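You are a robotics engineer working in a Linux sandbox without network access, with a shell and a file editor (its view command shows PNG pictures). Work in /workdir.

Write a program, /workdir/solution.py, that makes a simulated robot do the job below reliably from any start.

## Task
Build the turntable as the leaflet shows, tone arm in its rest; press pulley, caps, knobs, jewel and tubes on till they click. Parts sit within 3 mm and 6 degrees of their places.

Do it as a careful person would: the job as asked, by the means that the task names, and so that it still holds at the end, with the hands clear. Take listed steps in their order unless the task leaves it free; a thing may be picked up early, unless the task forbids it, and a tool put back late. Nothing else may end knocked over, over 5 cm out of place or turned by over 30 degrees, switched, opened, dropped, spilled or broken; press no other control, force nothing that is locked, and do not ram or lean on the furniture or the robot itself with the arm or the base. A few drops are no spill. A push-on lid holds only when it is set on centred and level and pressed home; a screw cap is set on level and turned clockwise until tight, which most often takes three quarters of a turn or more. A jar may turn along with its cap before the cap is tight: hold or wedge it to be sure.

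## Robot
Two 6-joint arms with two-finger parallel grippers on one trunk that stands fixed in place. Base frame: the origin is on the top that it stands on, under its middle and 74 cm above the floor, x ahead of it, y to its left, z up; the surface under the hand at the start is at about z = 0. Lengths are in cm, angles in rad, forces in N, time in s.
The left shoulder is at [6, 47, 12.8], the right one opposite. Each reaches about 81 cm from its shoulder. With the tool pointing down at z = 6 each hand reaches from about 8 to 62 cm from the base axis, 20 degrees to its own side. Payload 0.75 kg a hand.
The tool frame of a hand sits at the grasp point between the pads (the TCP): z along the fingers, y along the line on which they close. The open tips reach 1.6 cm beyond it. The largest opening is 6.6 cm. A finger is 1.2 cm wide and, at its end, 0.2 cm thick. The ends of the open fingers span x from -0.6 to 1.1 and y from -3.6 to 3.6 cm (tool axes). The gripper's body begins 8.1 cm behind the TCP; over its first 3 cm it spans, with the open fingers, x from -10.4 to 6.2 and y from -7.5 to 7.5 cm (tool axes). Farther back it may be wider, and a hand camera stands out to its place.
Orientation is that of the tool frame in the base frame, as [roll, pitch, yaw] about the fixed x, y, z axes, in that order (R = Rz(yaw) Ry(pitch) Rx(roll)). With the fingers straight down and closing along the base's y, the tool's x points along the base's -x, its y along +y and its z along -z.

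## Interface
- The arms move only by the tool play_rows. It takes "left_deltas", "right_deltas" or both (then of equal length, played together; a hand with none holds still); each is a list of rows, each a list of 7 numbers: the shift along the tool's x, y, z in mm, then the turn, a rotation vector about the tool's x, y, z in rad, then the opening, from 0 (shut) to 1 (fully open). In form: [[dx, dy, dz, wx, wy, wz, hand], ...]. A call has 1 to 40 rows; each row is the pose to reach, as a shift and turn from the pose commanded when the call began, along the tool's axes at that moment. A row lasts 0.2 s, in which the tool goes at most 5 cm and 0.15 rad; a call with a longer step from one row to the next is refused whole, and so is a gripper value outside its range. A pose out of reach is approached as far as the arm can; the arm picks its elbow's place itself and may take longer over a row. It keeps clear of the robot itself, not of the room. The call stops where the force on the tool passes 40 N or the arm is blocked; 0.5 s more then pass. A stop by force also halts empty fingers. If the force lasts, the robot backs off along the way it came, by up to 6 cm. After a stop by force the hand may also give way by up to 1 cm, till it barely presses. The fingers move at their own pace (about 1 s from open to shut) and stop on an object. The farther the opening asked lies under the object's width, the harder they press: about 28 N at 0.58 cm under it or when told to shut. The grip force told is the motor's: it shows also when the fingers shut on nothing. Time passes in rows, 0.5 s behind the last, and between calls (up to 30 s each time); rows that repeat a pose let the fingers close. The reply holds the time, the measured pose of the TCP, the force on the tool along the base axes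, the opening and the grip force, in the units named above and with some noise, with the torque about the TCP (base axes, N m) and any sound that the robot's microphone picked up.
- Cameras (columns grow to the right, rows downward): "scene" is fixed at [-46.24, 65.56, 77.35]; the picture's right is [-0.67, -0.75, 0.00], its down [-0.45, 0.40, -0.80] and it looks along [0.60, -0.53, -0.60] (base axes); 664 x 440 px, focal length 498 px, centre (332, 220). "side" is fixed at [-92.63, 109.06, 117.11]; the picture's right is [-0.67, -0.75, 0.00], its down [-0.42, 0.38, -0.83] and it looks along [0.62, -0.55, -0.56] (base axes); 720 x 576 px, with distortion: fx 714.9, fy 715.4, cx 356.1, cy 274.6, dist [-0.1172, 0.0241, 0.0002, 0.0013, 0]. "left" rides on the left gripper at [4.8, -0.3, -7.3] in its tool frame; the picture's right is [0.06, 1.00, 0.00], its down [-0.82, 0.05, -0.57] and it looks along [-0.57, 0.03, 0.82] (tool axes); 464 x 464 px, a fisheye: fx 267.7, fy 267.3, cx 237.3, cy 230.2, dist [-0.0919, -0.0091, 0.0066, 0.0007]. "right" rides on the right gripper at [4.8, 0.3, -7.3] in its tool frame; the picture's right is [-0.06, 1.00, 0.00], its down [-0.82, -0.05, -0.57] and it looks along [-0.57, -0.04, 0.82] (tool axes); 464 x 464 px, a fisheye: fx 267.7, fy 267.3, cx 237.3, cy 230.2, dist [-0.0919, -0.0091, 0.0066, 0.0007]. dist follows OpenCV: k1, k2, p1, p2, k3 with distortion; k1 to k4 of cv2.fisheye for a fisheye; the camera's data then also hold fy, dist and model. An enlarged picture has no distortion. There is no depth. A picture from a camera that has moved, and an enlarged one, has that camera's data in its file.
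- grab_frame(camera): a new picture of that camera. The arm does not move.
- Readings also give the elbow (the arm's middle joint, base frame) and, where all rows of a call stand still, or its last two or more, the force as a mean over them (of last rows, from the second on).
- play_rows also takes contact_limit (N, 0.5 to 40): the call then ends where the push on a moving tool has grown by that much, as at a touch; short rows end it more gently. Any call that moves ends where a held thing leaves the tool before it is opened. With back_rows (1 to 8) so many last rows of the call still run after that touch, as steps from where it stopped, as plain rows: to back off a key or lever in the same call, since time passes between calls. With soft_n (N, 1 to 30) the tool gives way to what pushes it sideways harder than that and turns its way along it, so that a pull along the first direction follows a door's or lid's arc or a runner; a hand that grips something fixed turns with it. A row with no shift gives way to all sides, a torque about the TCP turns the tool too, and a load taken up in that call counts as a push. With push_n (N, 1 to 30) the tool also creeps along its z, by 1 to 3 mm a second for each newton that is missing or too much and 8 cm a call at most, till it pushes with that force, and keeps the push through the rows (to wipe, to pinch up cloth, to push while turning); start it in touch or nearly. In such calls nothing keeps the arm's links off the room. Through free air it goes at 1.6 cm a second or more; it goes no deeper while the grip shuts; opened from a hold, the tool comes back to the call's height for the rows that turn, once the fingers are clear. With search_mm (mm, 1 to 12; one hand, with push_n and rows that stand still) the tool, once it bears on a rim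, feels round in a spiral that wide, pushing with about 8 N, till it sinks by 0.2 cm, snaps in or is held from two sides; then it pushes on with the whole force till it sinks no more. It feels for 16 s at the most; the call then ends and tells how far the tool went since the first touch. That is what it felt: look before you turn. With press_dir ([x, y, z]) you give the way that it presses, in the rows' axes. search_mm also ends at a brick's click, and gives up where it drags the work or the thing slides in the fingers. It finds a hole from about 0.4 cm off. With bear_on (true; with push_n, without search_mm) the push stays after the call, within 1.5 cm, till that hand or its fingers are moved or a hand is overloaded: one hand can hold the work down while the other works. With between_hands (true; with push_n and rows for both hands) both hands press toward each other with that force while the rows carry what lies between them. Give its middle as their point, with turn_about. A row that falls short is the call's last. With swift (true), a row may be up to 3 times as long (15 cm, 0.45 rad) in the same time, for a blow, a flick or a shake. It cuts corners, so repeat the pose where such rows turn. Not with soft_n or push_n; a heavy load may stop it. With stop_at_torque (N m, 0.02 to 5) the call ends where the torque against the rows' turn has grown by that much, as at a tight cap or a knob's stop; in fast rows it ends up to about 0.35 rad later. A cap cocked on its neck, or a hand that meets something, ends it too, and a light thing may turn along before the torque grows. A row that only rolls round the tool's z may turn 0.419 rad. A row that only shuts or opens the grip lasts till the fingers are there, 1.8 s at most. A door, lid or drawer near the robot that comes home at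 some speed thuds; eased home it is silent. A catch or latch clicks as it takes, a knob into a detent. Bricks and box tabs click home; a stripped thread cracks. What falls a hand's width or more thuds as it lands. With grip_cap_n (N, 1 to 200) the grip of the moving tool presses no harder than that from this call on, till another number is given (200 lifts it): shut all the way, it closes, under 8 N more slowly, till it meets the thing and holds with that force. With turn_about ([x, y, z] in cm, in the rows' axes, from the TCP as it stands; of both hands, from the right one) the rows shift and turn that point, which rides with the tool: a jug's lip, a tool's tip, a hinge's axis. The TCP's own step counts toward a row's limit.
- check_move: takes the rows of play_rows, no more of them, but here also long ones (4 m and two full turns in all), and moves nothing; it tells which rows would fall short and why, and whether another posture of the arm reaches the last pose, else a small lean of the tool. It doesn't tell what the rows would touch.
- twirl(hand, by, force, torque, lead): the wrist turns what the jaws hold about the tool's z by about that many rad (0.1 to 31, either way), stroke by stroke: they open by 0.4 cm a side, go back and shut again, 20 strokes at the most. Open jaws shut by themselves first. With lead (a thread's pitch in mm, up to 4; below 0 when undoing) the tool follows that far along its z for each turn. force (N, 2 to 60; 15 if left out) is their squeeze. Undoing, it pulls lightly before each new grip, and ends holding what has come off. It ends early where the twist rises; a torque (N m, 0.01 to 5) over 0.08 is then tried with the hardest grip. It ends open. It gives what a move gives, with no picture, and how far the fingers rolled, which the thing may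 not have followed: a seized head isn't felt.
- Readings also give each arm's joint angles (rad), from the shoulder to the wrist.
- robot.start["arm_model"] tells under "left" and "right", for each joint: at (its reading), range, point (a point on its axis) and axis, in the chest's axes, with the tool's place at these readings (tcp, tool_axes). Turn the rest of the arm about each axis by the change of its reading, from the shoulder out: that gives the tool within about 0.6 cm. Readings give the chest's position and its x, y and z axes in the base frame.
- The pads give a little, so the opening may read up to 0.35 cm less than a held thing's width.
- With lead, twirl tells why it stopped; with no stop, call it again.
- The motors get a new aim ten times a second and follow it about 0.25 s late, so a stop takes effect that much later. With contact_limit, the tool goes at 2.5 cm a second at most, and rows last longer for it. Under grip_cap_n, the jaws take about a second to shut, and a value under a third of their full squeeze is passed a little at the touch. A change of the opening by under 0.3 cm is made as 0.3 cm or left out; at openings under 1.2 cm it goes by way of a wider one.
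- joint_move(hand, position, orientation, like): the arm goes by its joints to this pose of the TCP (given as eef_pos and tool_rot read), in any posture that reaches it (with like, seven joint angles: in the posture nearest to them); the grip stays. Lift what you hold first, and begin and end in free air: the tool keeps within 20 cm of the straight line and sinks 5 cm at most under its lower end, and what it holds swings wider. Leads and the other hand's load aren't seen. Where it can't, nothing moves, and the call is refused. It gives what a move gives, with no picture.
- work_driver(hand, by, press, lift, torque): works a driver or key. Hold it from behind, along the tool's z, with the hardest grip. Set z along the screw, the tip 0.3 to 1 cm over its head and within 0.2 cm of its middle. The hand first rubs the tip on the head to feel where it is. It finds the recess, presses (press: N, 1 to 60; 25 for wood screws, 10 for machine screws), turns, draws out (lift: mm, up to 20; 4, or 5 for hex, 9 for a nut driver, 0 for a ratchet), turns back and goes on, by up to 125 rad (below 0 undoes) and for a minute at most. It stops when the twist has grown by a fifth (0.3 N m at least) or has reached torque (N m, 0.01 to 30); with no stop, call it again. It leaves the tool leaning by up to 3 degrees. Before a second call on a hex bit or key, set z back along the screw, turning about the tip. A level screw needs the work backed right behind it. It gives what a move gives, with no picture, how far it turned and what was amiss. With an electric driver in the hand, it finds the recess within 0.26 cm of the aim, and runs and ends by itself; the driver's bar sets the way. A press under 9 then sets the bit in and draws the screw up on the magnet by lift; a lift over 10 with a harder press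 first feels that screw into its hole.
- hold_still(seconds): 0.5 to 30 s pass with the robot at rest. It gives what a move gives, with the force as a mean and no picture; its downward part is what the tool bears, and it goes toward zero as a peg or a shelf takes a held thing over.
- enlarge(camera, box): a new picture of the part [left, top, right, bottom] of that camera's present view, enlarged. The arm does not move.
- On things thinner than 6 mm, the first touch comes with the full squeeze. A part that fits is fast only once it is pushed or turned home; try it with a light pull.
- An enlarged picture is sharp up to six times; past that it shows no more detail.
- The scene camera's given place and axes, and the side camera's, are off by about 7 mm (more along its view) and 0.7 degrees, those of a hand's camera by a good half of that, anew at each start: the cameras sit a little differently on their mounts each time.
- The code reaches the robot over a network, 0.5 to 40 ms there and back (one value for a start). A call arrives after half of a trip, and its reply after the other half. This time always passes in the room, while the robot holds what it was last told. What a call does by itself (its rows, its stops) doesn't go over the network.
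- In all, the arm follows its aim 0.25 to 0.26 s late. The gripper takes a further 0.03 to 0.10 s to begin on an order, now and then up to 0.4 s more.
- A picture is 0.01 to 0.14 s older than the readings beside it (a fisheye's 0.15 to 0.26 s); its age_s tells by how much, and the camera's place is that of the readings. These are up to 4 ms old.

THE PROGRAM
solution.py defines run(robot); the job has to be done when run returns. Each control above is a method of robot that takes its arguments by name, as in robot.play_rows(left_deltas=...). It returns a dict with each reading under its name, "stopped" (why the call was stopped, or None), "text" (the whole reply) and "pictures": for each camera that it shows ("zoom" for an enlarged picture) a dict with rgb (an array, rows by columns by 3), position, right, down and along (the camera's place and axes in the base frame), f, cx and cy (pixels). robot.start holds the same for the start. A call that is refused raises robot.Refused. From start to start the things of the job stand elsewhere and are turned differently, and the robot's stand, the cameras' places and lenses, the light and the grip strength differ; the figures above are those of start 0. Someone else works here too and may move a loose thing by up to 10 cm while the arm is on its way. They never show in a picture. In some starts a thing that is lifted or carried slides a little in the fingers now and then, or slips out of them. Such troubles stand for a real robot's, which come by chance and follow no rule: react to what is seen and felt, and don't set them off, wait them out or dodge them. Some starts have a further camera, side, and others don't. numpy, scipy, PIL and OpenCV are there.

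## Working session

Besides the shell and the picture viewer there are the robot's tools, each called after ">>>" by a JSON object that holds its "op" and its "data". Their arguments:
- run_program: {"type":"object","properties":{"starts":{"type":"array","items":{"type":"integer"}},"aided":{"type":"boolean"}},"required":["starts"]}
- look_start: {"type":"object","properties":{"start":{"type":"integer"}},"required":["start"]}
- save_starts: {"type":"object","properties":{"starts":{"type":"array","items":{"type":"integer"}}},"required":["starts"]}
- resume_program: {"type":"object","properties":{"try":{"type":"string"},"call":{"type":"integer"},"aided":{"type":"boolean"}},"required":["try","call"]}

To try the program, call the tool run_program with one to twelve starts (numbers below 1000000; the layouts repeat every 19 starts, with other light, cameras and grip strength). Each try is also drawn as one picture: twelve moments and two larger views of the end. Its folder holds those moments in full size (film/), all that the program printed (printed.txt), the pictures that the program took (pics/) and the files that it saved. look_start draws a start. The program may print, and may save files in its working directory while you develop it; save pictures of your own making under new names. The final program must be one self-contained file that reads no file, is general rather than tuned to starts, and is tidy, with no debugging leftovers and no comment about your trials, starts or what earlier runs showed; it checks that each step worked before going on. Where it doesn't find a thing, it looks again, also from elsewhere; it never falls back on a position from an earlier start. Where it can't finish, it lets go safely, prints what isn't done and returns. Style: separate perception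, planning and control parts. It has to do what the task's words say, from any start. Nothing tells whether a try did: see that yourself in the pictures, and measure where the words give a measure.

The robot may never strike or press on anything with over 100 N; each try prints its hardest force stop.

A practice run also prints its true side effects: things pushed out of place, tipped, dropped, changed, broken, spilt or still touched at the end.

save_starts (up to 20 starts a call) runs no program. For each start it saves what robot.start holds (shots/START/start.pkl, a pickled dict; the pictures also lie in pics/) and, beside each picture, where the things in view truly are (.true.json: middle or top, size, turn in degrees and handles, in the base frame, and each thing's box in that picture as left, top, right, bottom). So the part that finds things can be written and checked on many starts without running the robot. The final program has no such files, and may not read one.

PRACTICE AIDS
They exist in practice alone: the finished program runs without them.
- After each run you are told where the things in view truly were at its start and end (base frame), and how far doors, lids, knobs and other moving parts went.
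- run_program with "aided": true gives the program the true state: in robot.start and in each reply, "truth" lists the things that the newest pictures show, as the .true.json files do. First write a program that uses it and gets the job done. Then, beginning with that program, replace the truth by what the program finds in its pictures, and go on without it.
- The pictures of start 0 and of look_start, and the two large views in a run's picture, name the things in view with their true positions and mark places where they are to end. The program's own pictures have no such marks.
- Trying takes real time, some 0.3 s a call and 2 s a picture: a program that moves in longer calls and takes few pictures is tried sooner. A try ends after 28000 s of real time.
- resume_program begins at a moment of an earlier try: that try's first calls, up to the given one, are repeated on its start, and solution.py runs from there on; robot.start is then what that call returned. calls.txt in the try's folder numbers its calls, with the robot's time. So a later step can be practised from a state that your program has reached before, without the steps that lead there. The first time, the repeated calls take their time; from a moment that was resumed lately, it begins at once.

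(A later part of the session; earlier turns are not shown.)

>>> {"op": "run_program", "data": {"starts": [1]}}

```text
start 1: the program ran to its end; ended at 916 s after 1147 calls; force stops 0; side effects: none; picture: runs/012_start1/film.png
truly, at the start (base frame, cm): turntable plinth middle [31.6, -2.3, 5.5], turned -92.0 degrees; motor middle [23.4, 26.9, 2.3], turned -127.0 degrees; idler wheel middle [14.6, 2.2, 0.5], turned 172.0 degrees; thrust bearing middle [16.2, 26.1, 0.6], turned -74.0 degrees; drive drum middle [16.9, 35.8, 1.3], turned 58.0 degrees; platter middle [41.1, 33.9, 1.9], turned -103.0 degrees; counterweight middle [8.5, -15.9, 0.7], turned 97.0 degrees; arm rest middle [55.0, -29.9, 2.9], turned -40.0 degrees; arm pillar middle [35.4, -32.5, 2.9], turned 100.0 degrees; capacitor middle [9.5, -20.4, 1.9], turned 125.0 degrees; tone arm middle [24.4, -40.0, 1.6], turned -171.0 degrees; motor pulley middle [8.4, -34.3, 0.7], turned 110.0 degrees; idler cap middle [34.4, -51.9, 0.6], turned 56.0 degrees; spindle cap middle [60.2, -29.3, 0.7], turned -126.0 degrees; lamp jewel middle [44.7, -24.7, 0.7], turned 111.0 degrees; plain knob middle [41.3, -29.6, 0.9], turned 76.0 degrees
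truly, at the end (base frame, cm): turntable plinth middle [31.6, -2.2, 5.5], turned -92.0 degrees; motor middle [32.7, 10.6, 4.5], turned -131.0 degrees; idler wheel middle [34.6, 8.8, 6.5], turned 175.0 degrees; thrust bearing middle [32.5, 4.7, 5.2], turned -93.0 degrees; drive drum middle [32.4, 4.8, 7.0], turned 25.0 degrees; platter middle [32.4, 4.8, 8.1], turned -151.0 degrees; counterweight middle [40.2, -8.8, 11.0], turned 22.0 degrees; arm rest middle [27.9, -8.2, 7.5], turned 87.0 degrees; arm pillar middle [36.8, -8.7, 7.5], turned 130.0 degrees; capacitor middle [40.4, -3.8, 6.5], turned 93.0 degrees; tone arm middle [31.4, -8.4, 10.1], turned -93.0 degrees; motor pulley middle [32.7, 10.5, 6.6], turned -126.0 degrees; spindle cap middle [32.4, 4.7, 10.9], turned -116.0 degrees; lamp jewel middle [22.6, -3.6, 5.5], turned 168.0 degrees; plain knob middle [24.0, 13.0, 5.8], turned 118.0 degrees; plain knob middle [22.8, -15.7, 5.7], turned -77.0 degrees
8 1.49 w 1.6 F 31.1
 held 0.42 [0.01, -0.01, -0.06] [0.1, 1.7, -0.1] plinth 0.63 611 [0.13, -0.1, -0.0] foot [0.1, 0.09, 2.09] [-0.16, 0.02, 2.17] [-0.21, 0.11, 1.52] want 1.02
 held 0.43 [0.01, 0.0, -0.01] [-0.2, 0.0, -0.1] plinth 0.64 607 [0.13, -0.09, 0.02] foot [-0.19, -0.0, 2.02] [-0.12, -0.02, 2.07] [-0.03, 0.02, 1.14] want 1.02
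 down [-0.01, 0.07, 0.1] right joints allow a turn about the tool's z of: [1.92, -4.189] push [-0.0, 0.09, -0.1] nominal 0.0 right joints allow a turn about the tool's z of: [1.92, -4.189] F [-0.1, -1.4, 8.7]
 slid 0.41 [0.03, 0.01, -0.02] [-0.1, 0.3, -0.0] after 0.31 [-0.0, -0.0, -0.07]
arm pillar 910
 pick right 0 s 0.74 d [0.03, -0.24, -0.04] e [-0.04, -0.1, 0.0] [-0.04, -0.1, 0.0] op 3.7 2.45 w 2.6 F 31.0
 held 0.56 [0.01, -0.02, -0.14] [0.2, -0.8, 0.0] plinth 0.53 900 [0.09, -0.04, 0.08] foot [0.1, 0.08, 2.53] [0.05, 0.02, 2.41] [-0.09, 0.04, 2.03] want 1.6
 held 0.53 [0.01, 0.0, -0.03] [0.1, 0.1, 0.0] plinth 0.54 900 [0.11, -0.02, 0.11] foot [0.04, -0.11, 2.62] [0.04, 0.03, 2.66] [0.02, 0.0, 1.67] want 1.6
 down [0.02, 0.02, 0.05] right joints allow a turn about the tool's z of: [3.142, -2.793] push [0.02, 0.02, 0.05] nominal 0.0 right joints allow a turn about the tool's z of: [3.142, -2.793] F [4.0, 5.0, 8.0]
 slid 0.53 [-0.01, 0.0, -0.01] [-0.0, -0.5, -0.0] after 0.59 [0.0, 0.0, 0.06]
tone arm 967
 pick right 0 s 0.66 d [0.12, -0.28, 0.03] e [-0.07, -0.02, -0.19] [-0.1, -0.05, -0.1] op 3.14 2.09 w 2.14 F 31.3
 held 0.55 [0.04, -0.03, -0.02] [-0.3, 1.8, -0.9] plinth 0.58 900 [0.08, -0.03, 0.13] foot [-0.02, 0.09, 6.15] [0.02, 0.05, 6.06] [-0.02, 0.04, 4.94] want 5.18
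 down [-0.04, 0.02, 3.98] right joints allow a turn about the tool's z of: [2.094, -4.014] push [0.0, 0.04, 3.93] nominal 3.98 right joints allow a turn about the tool's z of: [2.094, -4.014] F [0.7, 0.9, 8.1]
 slid 0.55 [0.02, 0.01, -0.02] [-0.3, 0.8, -0.0] after 0.57 [0.01, -0.0, 4.03]
counterweight 1018
 pick right 0 s 0.68 d [0.06, -0.45, -0.11] e [0.07, -0.09, -0.09] [0.07, -0.09, -0.09] op 3.58 2.38 w 2.5 F 31.1
 held 0.42 [-0.02, -0.01, 0.05] [-0.0, 0.4, 0.0] plinth 0.56 900 [0.09, 0.01, 0.12] foot [-0.11, 0.01, 7.52] [-0.04, -0.04, 7.21] [0.07, -0.04, 6.47] want 6.43
 down [0.13, 0.05, 5.6] right joints allow a turn about the tool's z of: [2.443, -3.665] push [0.02, 0.23, 5.42] nominal 5.58 right joints allow a turn about the tool's z of: [2.443, -3.665] F [3.6, 4.0, 6.7]
 slid 0.38 [0.01, -0.01, 0.02] [-0.0, 0.9, 0.0] after 0.5 [0.0, -0.0, 5.47]
```

```bash
cd /workdir && wc -l src/*.py exp/e8.py dev/*.py
```

```text
    12 src/00_head.py
   238 src/10_geometry.py
   176 src/15_kit.py
    68 src/18_arm.py
    27 src/20_hand.py
    85 src/22_room.py
   195 src/30_picture.py
    90 src/35_calibration.py
   197 src/38_view.py
   163 src/39_parts.py
   188 src/50_routes.py
   173 src/55_moves.py
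    96 src/60_control.py
    70 src/65_rig.py
   116 src/70_scout.py
    88 exp/e8.py
    52 dev/armfit.py
    44 dev/ba.py
    23 dev/caltest.py
    13 dev/hooks.py
    77 dev/lib0.py
    28 dev/model0.py
    14 dev/mont.py
    14 dev/paints.py
    24 dev/partfit.py
    17 dev/rectest.py
    18 dev/rl.py
    12 dev/sv.py
    12 dev/truths.py
     9 dev/viz.py
  2339 total
```

```bash
cd /workdir && wc runs/012_start1/printed.txt && cut -c1-260 runs/012_start1/printed.txt | head -220
```

```text
  107  2224 12487 runs/012_start1/printed.txt
survey 115.98 []
motor 116
 pick left 0 s 0.59 d [0.05, -0.05, -0.06] e [-0.18, 0.03, -0.18] [0.03, 0.08, -0.05] op 4.3 3.08 w 3.2 F 30.8
 held 0.6 [0.12, 0.02, -0.09] [0.1, 0.6, -0.0] plinth 0.67 444 [0.01, 0.01, -0.02] foot [-0.06, -0.1, 0.07] [-0.05, 0.03, 0.37] [0.08, 0.08, -0.15] want -0.6
 held 0.6 [0.01, -0.01, -0.02] [0.1, 0.0, -0.0] plinth 0.67 442 [-0.0, 0.01, -0.0] foot [0.09, 0.13, 0.74] [0.08, 0.06, 0.36] [0.0, 0.08, -0.43] want -0.6
 down [0.07, 0.06, -2.1] left joints allow a turn about the tool's z of: [3.142, -2.793] push [0.09, 0.06, -2.29] nominal -2.4 left joints allow a turn about the tool's z of: [3.142, -2.793] F [0.7, -0.1, 7.6]
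 slid 0.57 [-0.02, -0.0, -0.03] [0.0, -0.4, -0.0] after 0.56 [0.01, 0.0, -2.2]
motor pulley 156
 pick right -20 s 0.78 d [0.02, -0.32, -0.02] e [-0.05, 0.03, -0.16] [0.04, 0.05, 0.0] op 2.6 1.39 w 1.5 F 31.2
 held 0.56 [-0.0, -0.0, 0.02] [-0.1, 0.0, -0.0] plinth 0.62 428 [0.06, -0.12, -0.04] foot [-0.07, 0.03, 2.35] [0.04, -0.08, 2.4] [-0.07, 0.01, 2.11] want 1.6
 down [0.06, 0.02, 1.4] right joints allow a turn about the tool's z of: [5.411, -0.698] push [-0.14, 0.31, 1.04] nominal 1.3 right joints allow a turn about the tool's z of: [5.236, -0.698] F [-6.1, -12.3, 21.0]
 slid 0.1 [-0.07, 0.0, -0.02] [0.0, 0.2, 0.0] after 0.59 [-0.0, 0.01, 1.31]
idler wheel 191
 pick right 20 s 0.79 d [0.25, -0.22, -0.15] e [-0.15, -0.13, -0.02] [-0.07, 0.0, -0.04] op 4.61 3.34 w 3.48 F 31.2
 held 0.6 [-0.03, -0.01, 0.03] [0.1, -0.3, -0.1] plinth 0.59 596 [0.08, -0.06, 0.04] foot [0.05, 0.02, 3.39] [0.05, 0.02, 3.39] [-0.08, 0.09, 2.82] want 2.4
 held 0.61 [-0.0, -0.0, 0.01] [0.1, 0.1, -0.0] plinth 0.6 529 [0.09, -0.05, 0.02] foot [0.03, -0.15, 3.01] [-0.0, 0.06, 3.37] [-0.06, 0.04, 2.84] want 2.4
 held 0.61 [0.0, -0.0, -0.0] [0.0, 0.1, -0.0] plinth 0.59 525 [0.07, -0.05, 0.04] foot [0.11, 0.21, 3.27] [-0.04, 0.01, 3.53] [-0.31, 0.05, 3.01] want 2.4
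 down [-0.3, -0.04, 2.94] right joints allow a turn about the tool's z of: [3.491, -2.443] push [-0.39, -0.02, 2.87] nominal 1.4 right joints allow a turn about the tool's z of: [3.491, -2.443] F [3.3, 5.2, 8.6]
 slid 0.15 [0.04, -0.0, 0.0] [0.0, 0.4, -0.0] after 0.1 [-0.0, -0.0, 1.5]
thrust bearing 249
 pick left 0 s 0.7 d [0.03, -0.04, 0.07] e [0.08, 0.09, -0.09] [0.08, 0.09, -0.09] op 3.28 2.04 w 2.2 F 30.8
 held 0.59 [-0.0, 0.02, 0.03] [0.0, 0.7, -0.0] plinth 0.49 900 [0.02, 0.02, 0.0] foot [-0.08, -0.03, 6.47] [-0.02, -0.03, 6.71] [-0.0, 0.0, 5.68] want 5.72
 down [0.07, 0.03, 0.02] left joints allow a turn about the tool's z of: [2.793, -3.316] push [0.07, 0.03, -0.0] nominal 0.0 left joints allow a turn about the tool's z of: [2.793, -3.316] F [0.1, -0.9, 8.3]
 slid 0.5 [-0.0, -0.0, 0.0] [-0.0, -0.5, -0.0] after 0.65 [0.0, 0.01, 0.14]
drive drum 283
 pick left 0 s 0.7 d [0.01, -0.05, 0.03] e [-0.07, -0.04, -0.1] [-0.06, 0.05, 0.01] op 6.54 5.23 w 5.4 F 31.4
 held 0.63 [0.01, 0.02, -0.0] [0.0, 0.1, -0.0] plinth 0.51 900 [0.0, 0.04, -0.01] foot [0.05, -0.12, 6.58] [0.1, -0.09, 6.73] [-0.0, -0.03, 5.74] want 5.72
 down [0.0, -0.0, 1.24] left joints allow a turn about the tool's z of: [2.793, -3.316] push [0.01, 0.0, 1.25] nominal 1.2 left joints allow a turn about the tool's z of: [2.793, -3.316] F [3.5, -5.8, 7.9]
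 slid 0.6 [-0.0, -0.0, -0.01] [0.1, -0.2, -0.0] after 0.58 [-0.0, -0.0, 1.23]
idler cap 322
 pick right 20 s 0.73 d [0.24, -0.16, 0.0] e [-0.15, 0.05, -0.12] [-0.09, 0.11, -0.08] op 2.52 1.3 w 1.4 F 30.4
 held 0.41 [-0.04, -0.02, -0.02] [-0.1, -0.0, 0.0] plinth 0.59 830 [0.07, -0.05, 0.05] foot [-0.07, -0.15, 3.0] [0.07, -0.03, 3.25] [-0.07, 0.26, 2.87] want 2.4
 down [-0.18, 0.03, 2.5] right joints allow a turn about the tool's z of: [3.491, -2.443] push [-0.45, 0.08, 2.16] nominal 2.35 right joints allow a turn about the tool's z of: [3.491, -2.443] F [-4.6, -11.0, 17.4]
 slid 0.37 [-0.05, 0.0, -0.02] [0.0, -0.0, -0.0] after 0.5 [-0.0, -0.01, 2.5]
lamp jewel 375
 pick right 0 s 0.75 d [-0.02, -0.36, 0.0] e [-0.25, 0.06, -0.09] [-0.01, 0.06, 0.08] op 2.68 1.49 w 1.6 F 30.7
 held 0.43 [-0.04, -0.02, 0.0] [-0.1, -0.5, -0.0] plinth 0.54 377 [0.1, -0.12, -0.06] foot [0.08, -0.2, 1.41] [0.03, 0.04, 1.35] [-0.05, 0.05, 0.57] want 0.43
 down [-0.05, 0.0, 0.38] right joints allow a turn about the tool's z of: [3.316, -2.618] push [-0.14, 0.04, 0.02] nominal 0.25 right joints allow a turn about the tool's z of: [3.316, -2.618] | heard: snap F [-0.7, -4.9, 26.2]
 slid 0.47 [0.02, 0.0, -0.02] [-0.0, -0.1, -0.0] after 0.63 [-0.0, -0.0, 0.2]
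knob 416
 pick right 20 s 0.77 d [0.13, -0.31, 0.08] e [0.1, -0.03, -0.07] [0.1, -0.03, -0.07] op 3.38 2.2 w 2.3 F 31.5
 held 0.57 [-0.02, -0.01, -0.08] [-0.0, -0.9, 0.0] plinth 0.44 470 [0.16, -0.11, -0.06] foot [0.02, -0.33, 1.61] [0.06, -0.04, 1.6] [-0.1, 0.02, 0.49] want 0.6
 down [-0.1, -0.0, 0.41] right joints allow a turn about the tool's z of: [2.967, -2.967] push [-0.6, 0.17, -0.14] nominal 0.25 right joints allow a turn about the tool's z of: [2.967, -2.967] F [-2.2, -7.6, 18.5]
 slid 0.28 [0.02, 0.01, -0.05] [-0.0, 0.3, 0.0] after 0.63 [0.0, 0.0, 0.26]
knob 453
 pick right 0 s 0.77 d [0.11, -0.22, 0.09] e [-0.13, -0.12, -0.12] [-0.06, -0.06, -0.05] op 3.38 2.18 w 2.3 F 30.8
 held 0.57 [-0.01, -0.01, -0.05] [-0.1, -1.0, -0.0] plinth 0.6 621 [0.12, -0.11, 0.1] foot [0.01, -0.05, 1.46] [0.01, -0.05, 1.46] [-0.04, 0.04, 0.5] want 0.6
 down [-0.04, 0.04, 0.45] right joints allow a turn about the tool's z of: [2.967, -2.967] push [-0.2, 0.15, -0.43] nominal 0.25 right joints allow a turn about the tool's z of: [2.967, -2.967] | heard: snap F [-1.3, -5.1, 30.4]
 slid 0.36 [-0.04, -0.01, -0.03] [-0.0, 0.7, -0.0] after 0.63 [-0.0, 0.0, 0.25]
knob 485
 pick right -12 s 0.78 d [0.13, -0.16, 0.14] e [0.03, -0.04, 0.08] [0.03, -0.04, 0.08] op 3.43 2.18 w 2.3 F 31.0
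 held 0.55 [-0.02, -0.01, 0.0] [-0.1, -0.3, -0.0] plinth 0.6 839 [0.13, -0.11, -0.0] foot [-0.01, -0.1, 1.56] [0.01, 0.02, 1.56] [-0.03, 0.02, 0.6] want 0.6
 down [-0.02, -0.04, 0.32] right joints allow a turn about the tool's z of: [3.316, -2.618] push [-0.09, 0.0, -0.23] nominal 0.25 right joints allow a turn about the tool's z of: [3.316, -2.618] | heard: snap F [-2.2, -4.2, 26.7]
 slid 0.35 [0.05, 0.0, -0.04] [0.1, 0.8, 0.0] after 0.62 [0.0, -0.01, 0.23]
capacitor 516
 pick right 0 s 0.7 d [0.12, -0.18, -0.02] e [0.04, 0.01, -0.03] [0.04, 0.01, -0.03] op 3.11 1.85 w 2.0 F 31.0
 held 0.63 [0.02, -0.01, 0.03] [0.2, 0.0, -0.0] plinth 0.64 234 [0.12, -0.06, 0.1] foot [0.01, 0.06, 1.55] [0.01, 0.06, 1.55] [-0.01, 0.06, 0.86] want 0.4
 held 0.63 [-0.0, -0.01, 0.02] [0.1, 0.2, -0.0] plinth 0.63 244 [0.09, -0.04, 0.07] foot [-0.09, 0.06, 1.45] [-0.05, -0.09, 1.54] [0.07, -0.03, 0.12] want 0.4
 down [0.03, 0.03, 0.11] right joints allow a turn about the tool's z of: [3.142, -2.793] push [0.02, 0.03, 0.11] nominal 0.0 right joints allow a turn about the tool's z of: [3.142, -2.793] F [4.4, 5.3, 8.9]
 slid 0.61 [-0.02, -0.0, -0.0] [0.0, -0.2, -0.0] after 0.62 [-0.0, -0.0, 0.09]
tube 546
 pick right 50 s 0.63 d [-0.09, -0.25, 0.01] e [0.22, -0.1, 0.07] [-0.03, -0.1, 0.07] op 3.25 1.94 w 2.12 F 30.8
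 held 0.54 [0.07, -0.01, -0.01] [-0.1, 0.2, 0.1] plinth 0.58 769 [0.23, -0.15, 0.25] foot [0.03, -0.19, 0.89] [0.17, -0.17, 0.88] [-0.09, 0.03, 0.36] want 0.1
 down [-0.09, 0.04, 0.16] right joints allow a turn about the tool's z of: [4.887, -1.047] push [-0.59, 0.24, -0.49] nominal 0.0 right joints allow a turn about the tool's z of: [5.061, -0.873] | heard: snap F [-11.4, -11.4, 25.2]
 slid 0.23 [0.03, 0.02, -0.0] [0.0, -0.1, -0.1] after 0.37 [0.0, 0.0, 0.04]
tube 618
 pick right 50 s 0.62 d [-0.07, -0.16, 0.04] e [0.05, -0.02, -0.08] [0.05, -0.02, -0.08] op 3.24 1.94 w 2.12 F 30.7
 held 0.53 [0.03, -0.01, -0.04] [0.1, 0.5, -0.1] plinth 0.57 900 [0.14, -0.2, 0.09] foot [-0.08, -0.07, 1.08] [0.04, 0.04, 1.1] [-0.02, 0.16, 0.32] want 0.1
 down [-0.03, 0.18, 0.09] right joints allow a turn about the tool's z of: [1.047, -5.061] push [-0.23, 0.78, -0.14] nominal 0.0 right joints allow a turn about the tool's z of: [0.873, -5.236] F [-8.9, -13.5, 27.5]
 slid 0.24 [0.05, -0.0, -0.01] [0.1, -0.5, -0.1] after 0.43 [-0.0, -0.0, 0.15]
tube 680
 pick right 58 s 0.54 d [0.21, -0.14, -0.01] e [-0.08, -0.07, 0.05] [-0.08, -0.07, 0.05] op 3.25 1.94 w 2.12 F 31.0
 held 0.48 [-0.03, -0.01, -0.03] [-0.1, 0.2, 0.2] plinth 0.52 900 [0.17, -0.27, 0.08] foot [-0.02, -0.09, 1.27] [0.01, 0.01, 1.1] [0.08, 0.11, 0.13] want 0.1
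 down [0.07, 0.11, 0.1] right joints allow a turn about the tool's z of: [0.698, -5.236] push [0.15, 0.21, -0.07] nominal 0.0 right joints allow a turn about the tool's z of: [0.698, -5.411] | heard: snap F [-8.6, -7.5, 25.2]
 slid 0.45 [-0.04, 0.0, -0.05] [0.1, -0.4, -0.1] after 0.38 [-0.0, 0.0, 0.01]
platter 746
 pick left 0 s 0.78 d [0.01, -0.04, 0.07] e [-0.04, -0.1, -0.05] [-0.04, -0.1, -0.05] op 4.93 3.73 w 3.8 F 31.0
 held 0.71 [-0.04, 0.02, -0.04] [-0.0, -0.7, 0.0] plinth 0.62 272 [-0.01, -0.21, -0.04] foot [-0.04, 0.13, 4.48] [0.03, -0.08, 4.32] [-0.18, 0.02, 3.36] want 3.7
 down [-0.2, -0.0, 1.75] left joints allow a turn about the tool's z of: [2.967, -2.967] push [-0.2, 0.01, 1.75] nominal 1.7 left joints allow a turn about the tool's z of: [2.967, -2.967] F [0.4, -1.0, 4.9]
 slid 0.73 [0.0, 0.0, -0.0] [0.0, -0.1, 0.0] after 0.7 [-0.0, -0.0, 1.71]
spindle cap 793
 pick right -12 s 0.71 d [-0.27, -0.48, 0.05] e [-0.01, 0.09, -0.11] [-0.01, 0.09, -0.11] op 2.92 1.79 w 1.92 F 31.2
 held 0.51 [0.02, -0.02, -0.07] [-0.0, 0.4, -0.0] plinth 0.62 900 [0.04, -0.09, 0.01] foot [-0.0, -0.15, 6.52] [-0.03, -0.01, 6.66] [0.06, 0.15, 6.01] want 5.72
 down [0.01, 0.06, 5.86] right joints allow a turn about the tool's z of: [0.873, -5.061] push [-0.05, 0.07, 5.28] nominal 5.5 right joints allow a turn about the tool's z of: [0.873, -5.061] F [-0.9, -6.3, 21.2]
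 slid 0.42 [-0.1, -0.0, -0.05] [-0.0, 0.1, -0.0] after 0.52 [0.01, 0.0, 5.7]
arm rest 848
 pick right 0 s 0.62 d [-0.3, -0.4, 0.04] e [-0.06, 0.05, 0.09] [-0.06, 0.05, 0.09] op 2.78 1.49 w 1.6 F 31.1
 held 0.42 [0.01, -0.01, -0.06] [0.1, 1.7, -0.1] plinth 0.63 611 [0.13, -0.1, -0.0] foot [0.1, 0.09, 2.09] [-0.16, 0.02, 2.17] [-0.21, 0.11, 1.52] want 1.02
 held 0.43 [0.01, 0.0, -0.01] [-0.2, 0.0, -0.1] plinth 0.64 607 [0.13, -0.09, 0.02] foot [-0.19, -0.0, 2.02] [-0.12, -0.02, 2.07] [-0.03, 0.02, 1.14] want 1.02
 down [-0.01, 0.07, 0.1] right joints allow a turn about the tool's z of: [1.92, -4.189] push [-0.0, 0.09, -0.1] nominal 0.0 right joints allow a turn about the tool's z of: [1.92, -4.189] F [-0.1, -1.4, 8.7]
 slid 0.41 [0.03, 0.01, -0.02] [-0.1, 0.3, -0.0] after 0.31 [-0.0, -0.0, -0.07]
arm pillar 910
 pick right 0 s 0.74 d [0.03, -0.24, -0.04] e [-0.04, -0.1, 0.0] [-0.04, -0.1, 0.0] op 3.7 2.45 w 2.6 F 31.0
 held 0.56 [0.01, -0.02, -0.14] [0.2, -0.8, 0.0] plinth 0.53 900 [0.09, -0.04, 0.08] foot [0.1, 0.08, 2.53] [0.05, 0.02, 2.41] [-0.09, 0.04, 2.03] want 1.6
 held 0.53 [0.01, 0.0, -0.03] [0.1, 0.1, 0.0] plinth 0.54 900 [0.11, -0.02, 0.11] foot [0.04, -0.11, 2.62] [0.04, 0.03, 2.66] [0.02, 0.0, 1.67] want 1.6
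 down [0.02, 0.02, 0.05] right joints allow a turn about the tool's z of: [3.142, -2.793] push [0.02, 0.02, 0.05] nominal 0.0 right joints allow a turn about the tool's z of: [3.142, -2.793] F [4.0, 5.0, 8.0]
 slid 0.53 [-0.01, 0.0, -0.01] [-0.0, -0.5, -0.0] after 0.59 [0.0, 0.0, 0.06]
tone arm 967
 pick right 0 s 0.66 d [0.12, -0.28, 0.03] e [-0.07, -0.02, -0.19] [-0.1, -0.05, -0.1] op 3.14 2.09 w 2.14 F 31.3
 held 0.55 [0.04, -0.03, -0.02] [-0.3, 1.8, -0.9] plinth 0.58 900 [0.08, -0.03, 0.13] foot [-0.02, 0.09, 6.15] [0.02, 0.05, 6.06] [-0.02, 0.04, 4.94] want 5.18
 down [-0.04, 0.02, 3.98] right joints allow a turn about the tool's z of: [2.094, -4.014] push [0.0, 0.04, 3.93] nominal 3.98 right joints allow a turn about the tool's z of: [2.094, -4.014] F [0.7, 0.9, 8.1]
 slid 0.55 [0.02, 0.01, -0.02] [-0.3, 0.8, -0.0] after 0.57 [0.01, -0.0, 4.03]
counterweight 1018
 pick right 0 s 0.68 d [0.06, -0.45, -0.11] e [0.07, -0.09, -0.09] [0.07, -0.09, -0.09] op 3.58 2.38 w 2.5 F 31.1
 held 0.42 [-0.02, -0.01, 0.05] [-0.0, 0.4, 0.0] plinth 0.56 900 [0.09, 0.01, 0.12] foot [-0.11, 0.01, 7.52] [-0.04, -0.04, 7.21] [0.07, -0.04, 6.47] want 6.43
 down [0.13, 0.05, 5.6] right joints allow a turn about the tool's z of: [2.443, -3.665] push [0.02, 0.23, 5.42] nominal 5.58 right joints allow a turn about the tool's z of: [2.443, -3.665] F [3.6, 4.0, 6.7]
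 slid 0.38 [0.01, -0.01, 0.02] [-0.0, 0.9, 0.0] after 0.5 [0.0, -0.0, 5.47]
```

```bash
cd /workdir && cat exp/e8.py
```

```text
def say(*a): print(*[np.round(x,2).tolist() if isinstance(x,(np.ndarray,float,np.floating)) else x for x in a])
def snd(r):
    t=r['text']; k=[x for x in t.replace('\n',' | ').split(' | ') if not any(x.startswith(p) for p in ('time_s','left_','right_','chest'))]
    return ' | '.join(k)[:230]
class Fitter:
    def __init__(self,rig,scout): self.rig,self.scout,self.world=rig,scout,rig.world
    def plan(self,seat):
        moves=[]
        for part in self.world.loose:
            if part.kind is seat.kind:
                m=Planner(self.world,part,{h:self.rig.obstacles(h,part) for h in SIDES},self.rig.in_reach).first_move(seat)
                if m: moves.append(m)
        if not moves: raise Trouble('no plan')
        return min(moves,key=lambda m:m.cost)
    def look(self,side,what,**k):
        v=self.rig.look(side); LOG.append(dict(what=what,**vdump(v),world=wdump(self.world),**k)); return v
    def pick(self,move):
        side,part=move.grip.side,move.part; kind=part.kind; arm=self.rig.use(side)
        arm.jaws=opening_for(kind,move.grip)/FULL_OPENING
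        rise=apply(part.pose,kind.points)[:,2].max()-apply(move.pick,PINCH)[2]+2.2
        self.rig.travel(side,joints_for(side,raised(side,move.pick,move.pick[2,3]+rise)))
        v=self.look(side,'hover',kind=kind.name,pose=part.pose)
        c=Closeup(v,v.picture,self.scout.in_view(v,part)); level=apply(part.pose,kind.points)[:,2].min(); level=0.0 if level<2 else DECK_HEIGHT
        s=c.refine(c.try_out(kind,part.pose[:3,:3],part.centre,level,1.5)[1])
        d=s.part.centre-part.centre
        if s.score<SURE: raise Trouble('not there %.2f'%s.score)
        goal=s.part.pose@inverse(part.pose)@move.pick; part.pose=s.part.pose
        arm.reach(raised(side,goal,goal[2,3]+rise-1.0),shifted(goal,UP*1.0),goal,speed=1.5); e0=goal[:3,3]-arm.pose[:3,3]
        arm.settle(goal,0.12,0.1); e1=goal[:3,3]-arm.pose[:3,3]; o0=arm.opening
        arm.set_jaws(0.0); arm.play([arm.aim])
        grip=inverse(arm.pose)@part.pose; grip[1,3]-=(grip@inverse(inverse(move.pick)@part.pose)@np.eye(4))[1,3]*0
        nominal=inverse(goal)@part.pose; grip[1,3]=nominal[1,3]
        say(' pick',move.grip.side,move.grip.tilt,'s',s.score,'d',d,'e',e0,e1,'op',o0,arm.opening,'w',kind.widths[move.grip.spin],'F',arm.reply[side+'_grip_force'])
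        self.world.loose.remove(part)
        return grip
    def lower(self,move,grip):
        side,kind=move.grip.side,move.part.kind; arm=self.rig.arms[side]
        self.rig.travel(side,joints_for(side,shifted(move.place,UP*1.0)),moved(kind.solids,grip))
        arm.reach(move.place,speed=0.8,free=False); move.part.pose=settled(kind,arm.pose@grip)
        arm.set_jaws(opening_for(kind,move.grip)); arm.reach(raised(side,arm.pose,arm.pose[2,3]+3)); self.world.loose.append(move.part)
        say(' laid',move.part.centre)
    def insert(self,move,grip):
        side,kind,seat=move.grip.side,move.part.kind,move.seat; arm=self.rig.arms[side]; depth=seat.mouth-seat.height
        hover=raised(side,move.place,move.place[2,3]+depth+1.2)
        self.rig.travel(side,joints_for(side,hover),moved(kind.solids,grip))
        if arm.reply['stopped']: say('  stopped',arm.reply['stopped'])
        for attempt in range(3):
            v=self.look(side,'seat',kind=kind.name,grip=grip,step=STEPS.index(seat))
            g,hf=sight_held(v,kind,grip); dg=difference(g,grip); grip=g
            P,pf=sight_seat(v,self.world.turntable(),self.world.plinth,seat,[v.hand,(kind.solids,hf.pose)])
            at=P@seat.pose; dp=at[:3,3]-(self.world.plinth@seat.pose)[:3,3]
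            now=arm.pose@grip
            if kind.turns: R=min((at[:3,:3]@rot_z(k*2*math.pi/kind.turns) for k in range(kind.turns)),key=lambda R:np.linalg.norm(rotvec(R@now[:3,:3].T)))
            else: R=turn_between(now[:3,2],at[:3,2])@now[:3,:3]
            goal=lambda h: pose(at[:3,3]+at[:3,2]*(h-seat.height),R)@inverse(grip)
            foot=lambda: apply(inverse(P),(arm.pose@grip)[:3,3])-[*seat.place,0]
            arm.reach(goal(seat.mouth+0.4),speed=0.8); e0=foot(); arm.settle(goal(seat.mouth+0.4),0.06,0.2); e1=foot()
            h=max(seat.mouth-0.6,seat.height); arm.reach(goal(h),speed=0.25,free=False); e2=foot()
            say(' held',hf.support,dg[:3],np.degrees(dg[3:]).round(1),'plinth',pf.support,pf.count,dp,'foot',e0,e1,e2,'want',h)
            if seat.clicks or e2[2]<h+0.3: break
            arm.reach(hover)
        if h>seat.height+0.01: arm.reach(goal(seat.height),speed=0.6,free=False)
        e3=foot(); t0=snd(arm.reply)
        down=(arm.pose[:3,:3].T@-UP).tolist()
        arm.note(self.rig.robot.play_rows(**{side+'_deltas':[[0]*6+[0]]*8},push_n=24 if seat.clicks else 6,press_dir=down))
        e4=foot(); say(' down',e3,t0,'push',e4,'nominal',seat.height,snd(arm.reply),'F',np.array(arm.reply[side+'_contact_force']))
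        v=self.look(side,'pushed',kind=kind.name,grip=grip,step=STEPS.index(seat)); g,hf=sight_held(v,kind,grip); dg=difference(g,grip)
        arm.set_jaws(kind.widths[move.grip.spin]+0.8)
        arm.aim=arm.read.copy(); arm.reach(raised(side,arm.pose,arm.pose[2,3]+kind.height-kind.hold+2.5),free=False); arm.resync(); arm.play([arm.aim])
        self.world.filled.append(seat)
        v=self.look(side,'after',kind=kind.name,step=STEPS.index(seat))
        P,pf=sight_seat(v,self.world.turntable(),self.world.plinth,seat,[v.hand]); back=inverse(v.camera)
        f=fit_edges([v.picture],kind.solids,back@P@seat.pose,in_axes(back[:3,:3],firmness((0.02,0.02,0.5),(0.5,0.5,3))),v.screens(moved(self.world.turntable()[:-len(kind.solids)],P)),(12,8,6,4,3,2))
        say(' slid',hf.support,dg[:3],np.degrees(dg[3:]).round(1),'after',f.support,apply(inverse(P),(v.camera@f.pose)[:3,3])-[*seat.place,0])
def run(robot):
    t0=time.time(); W=World(); rig=Rig(robot,W); sc=Scout(rig); F=Fitter(rig,sc)
    try:
        rig.begin(); views=sc.calibrate(); sc.search(KINDS,views=views); say('survey',time.time()-t0,[k.name for k in W.missing()])
        for seat in STEPS:
            say(seat.kind.name,round(time.time()-t0))
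            try:
                for _ in range(3):
                    m=F.plan(seat); g=F.pick(m)
                    if m.seat: F.insert(m,g); break
                    F.lower(m,g)
            except Trouble as e: say(' TROUBLE',e)
    except Exception as e: print(traceback.format_exc()[-600:])
    LOG.append(dict(what='end',world=wdump(W))); save()
```

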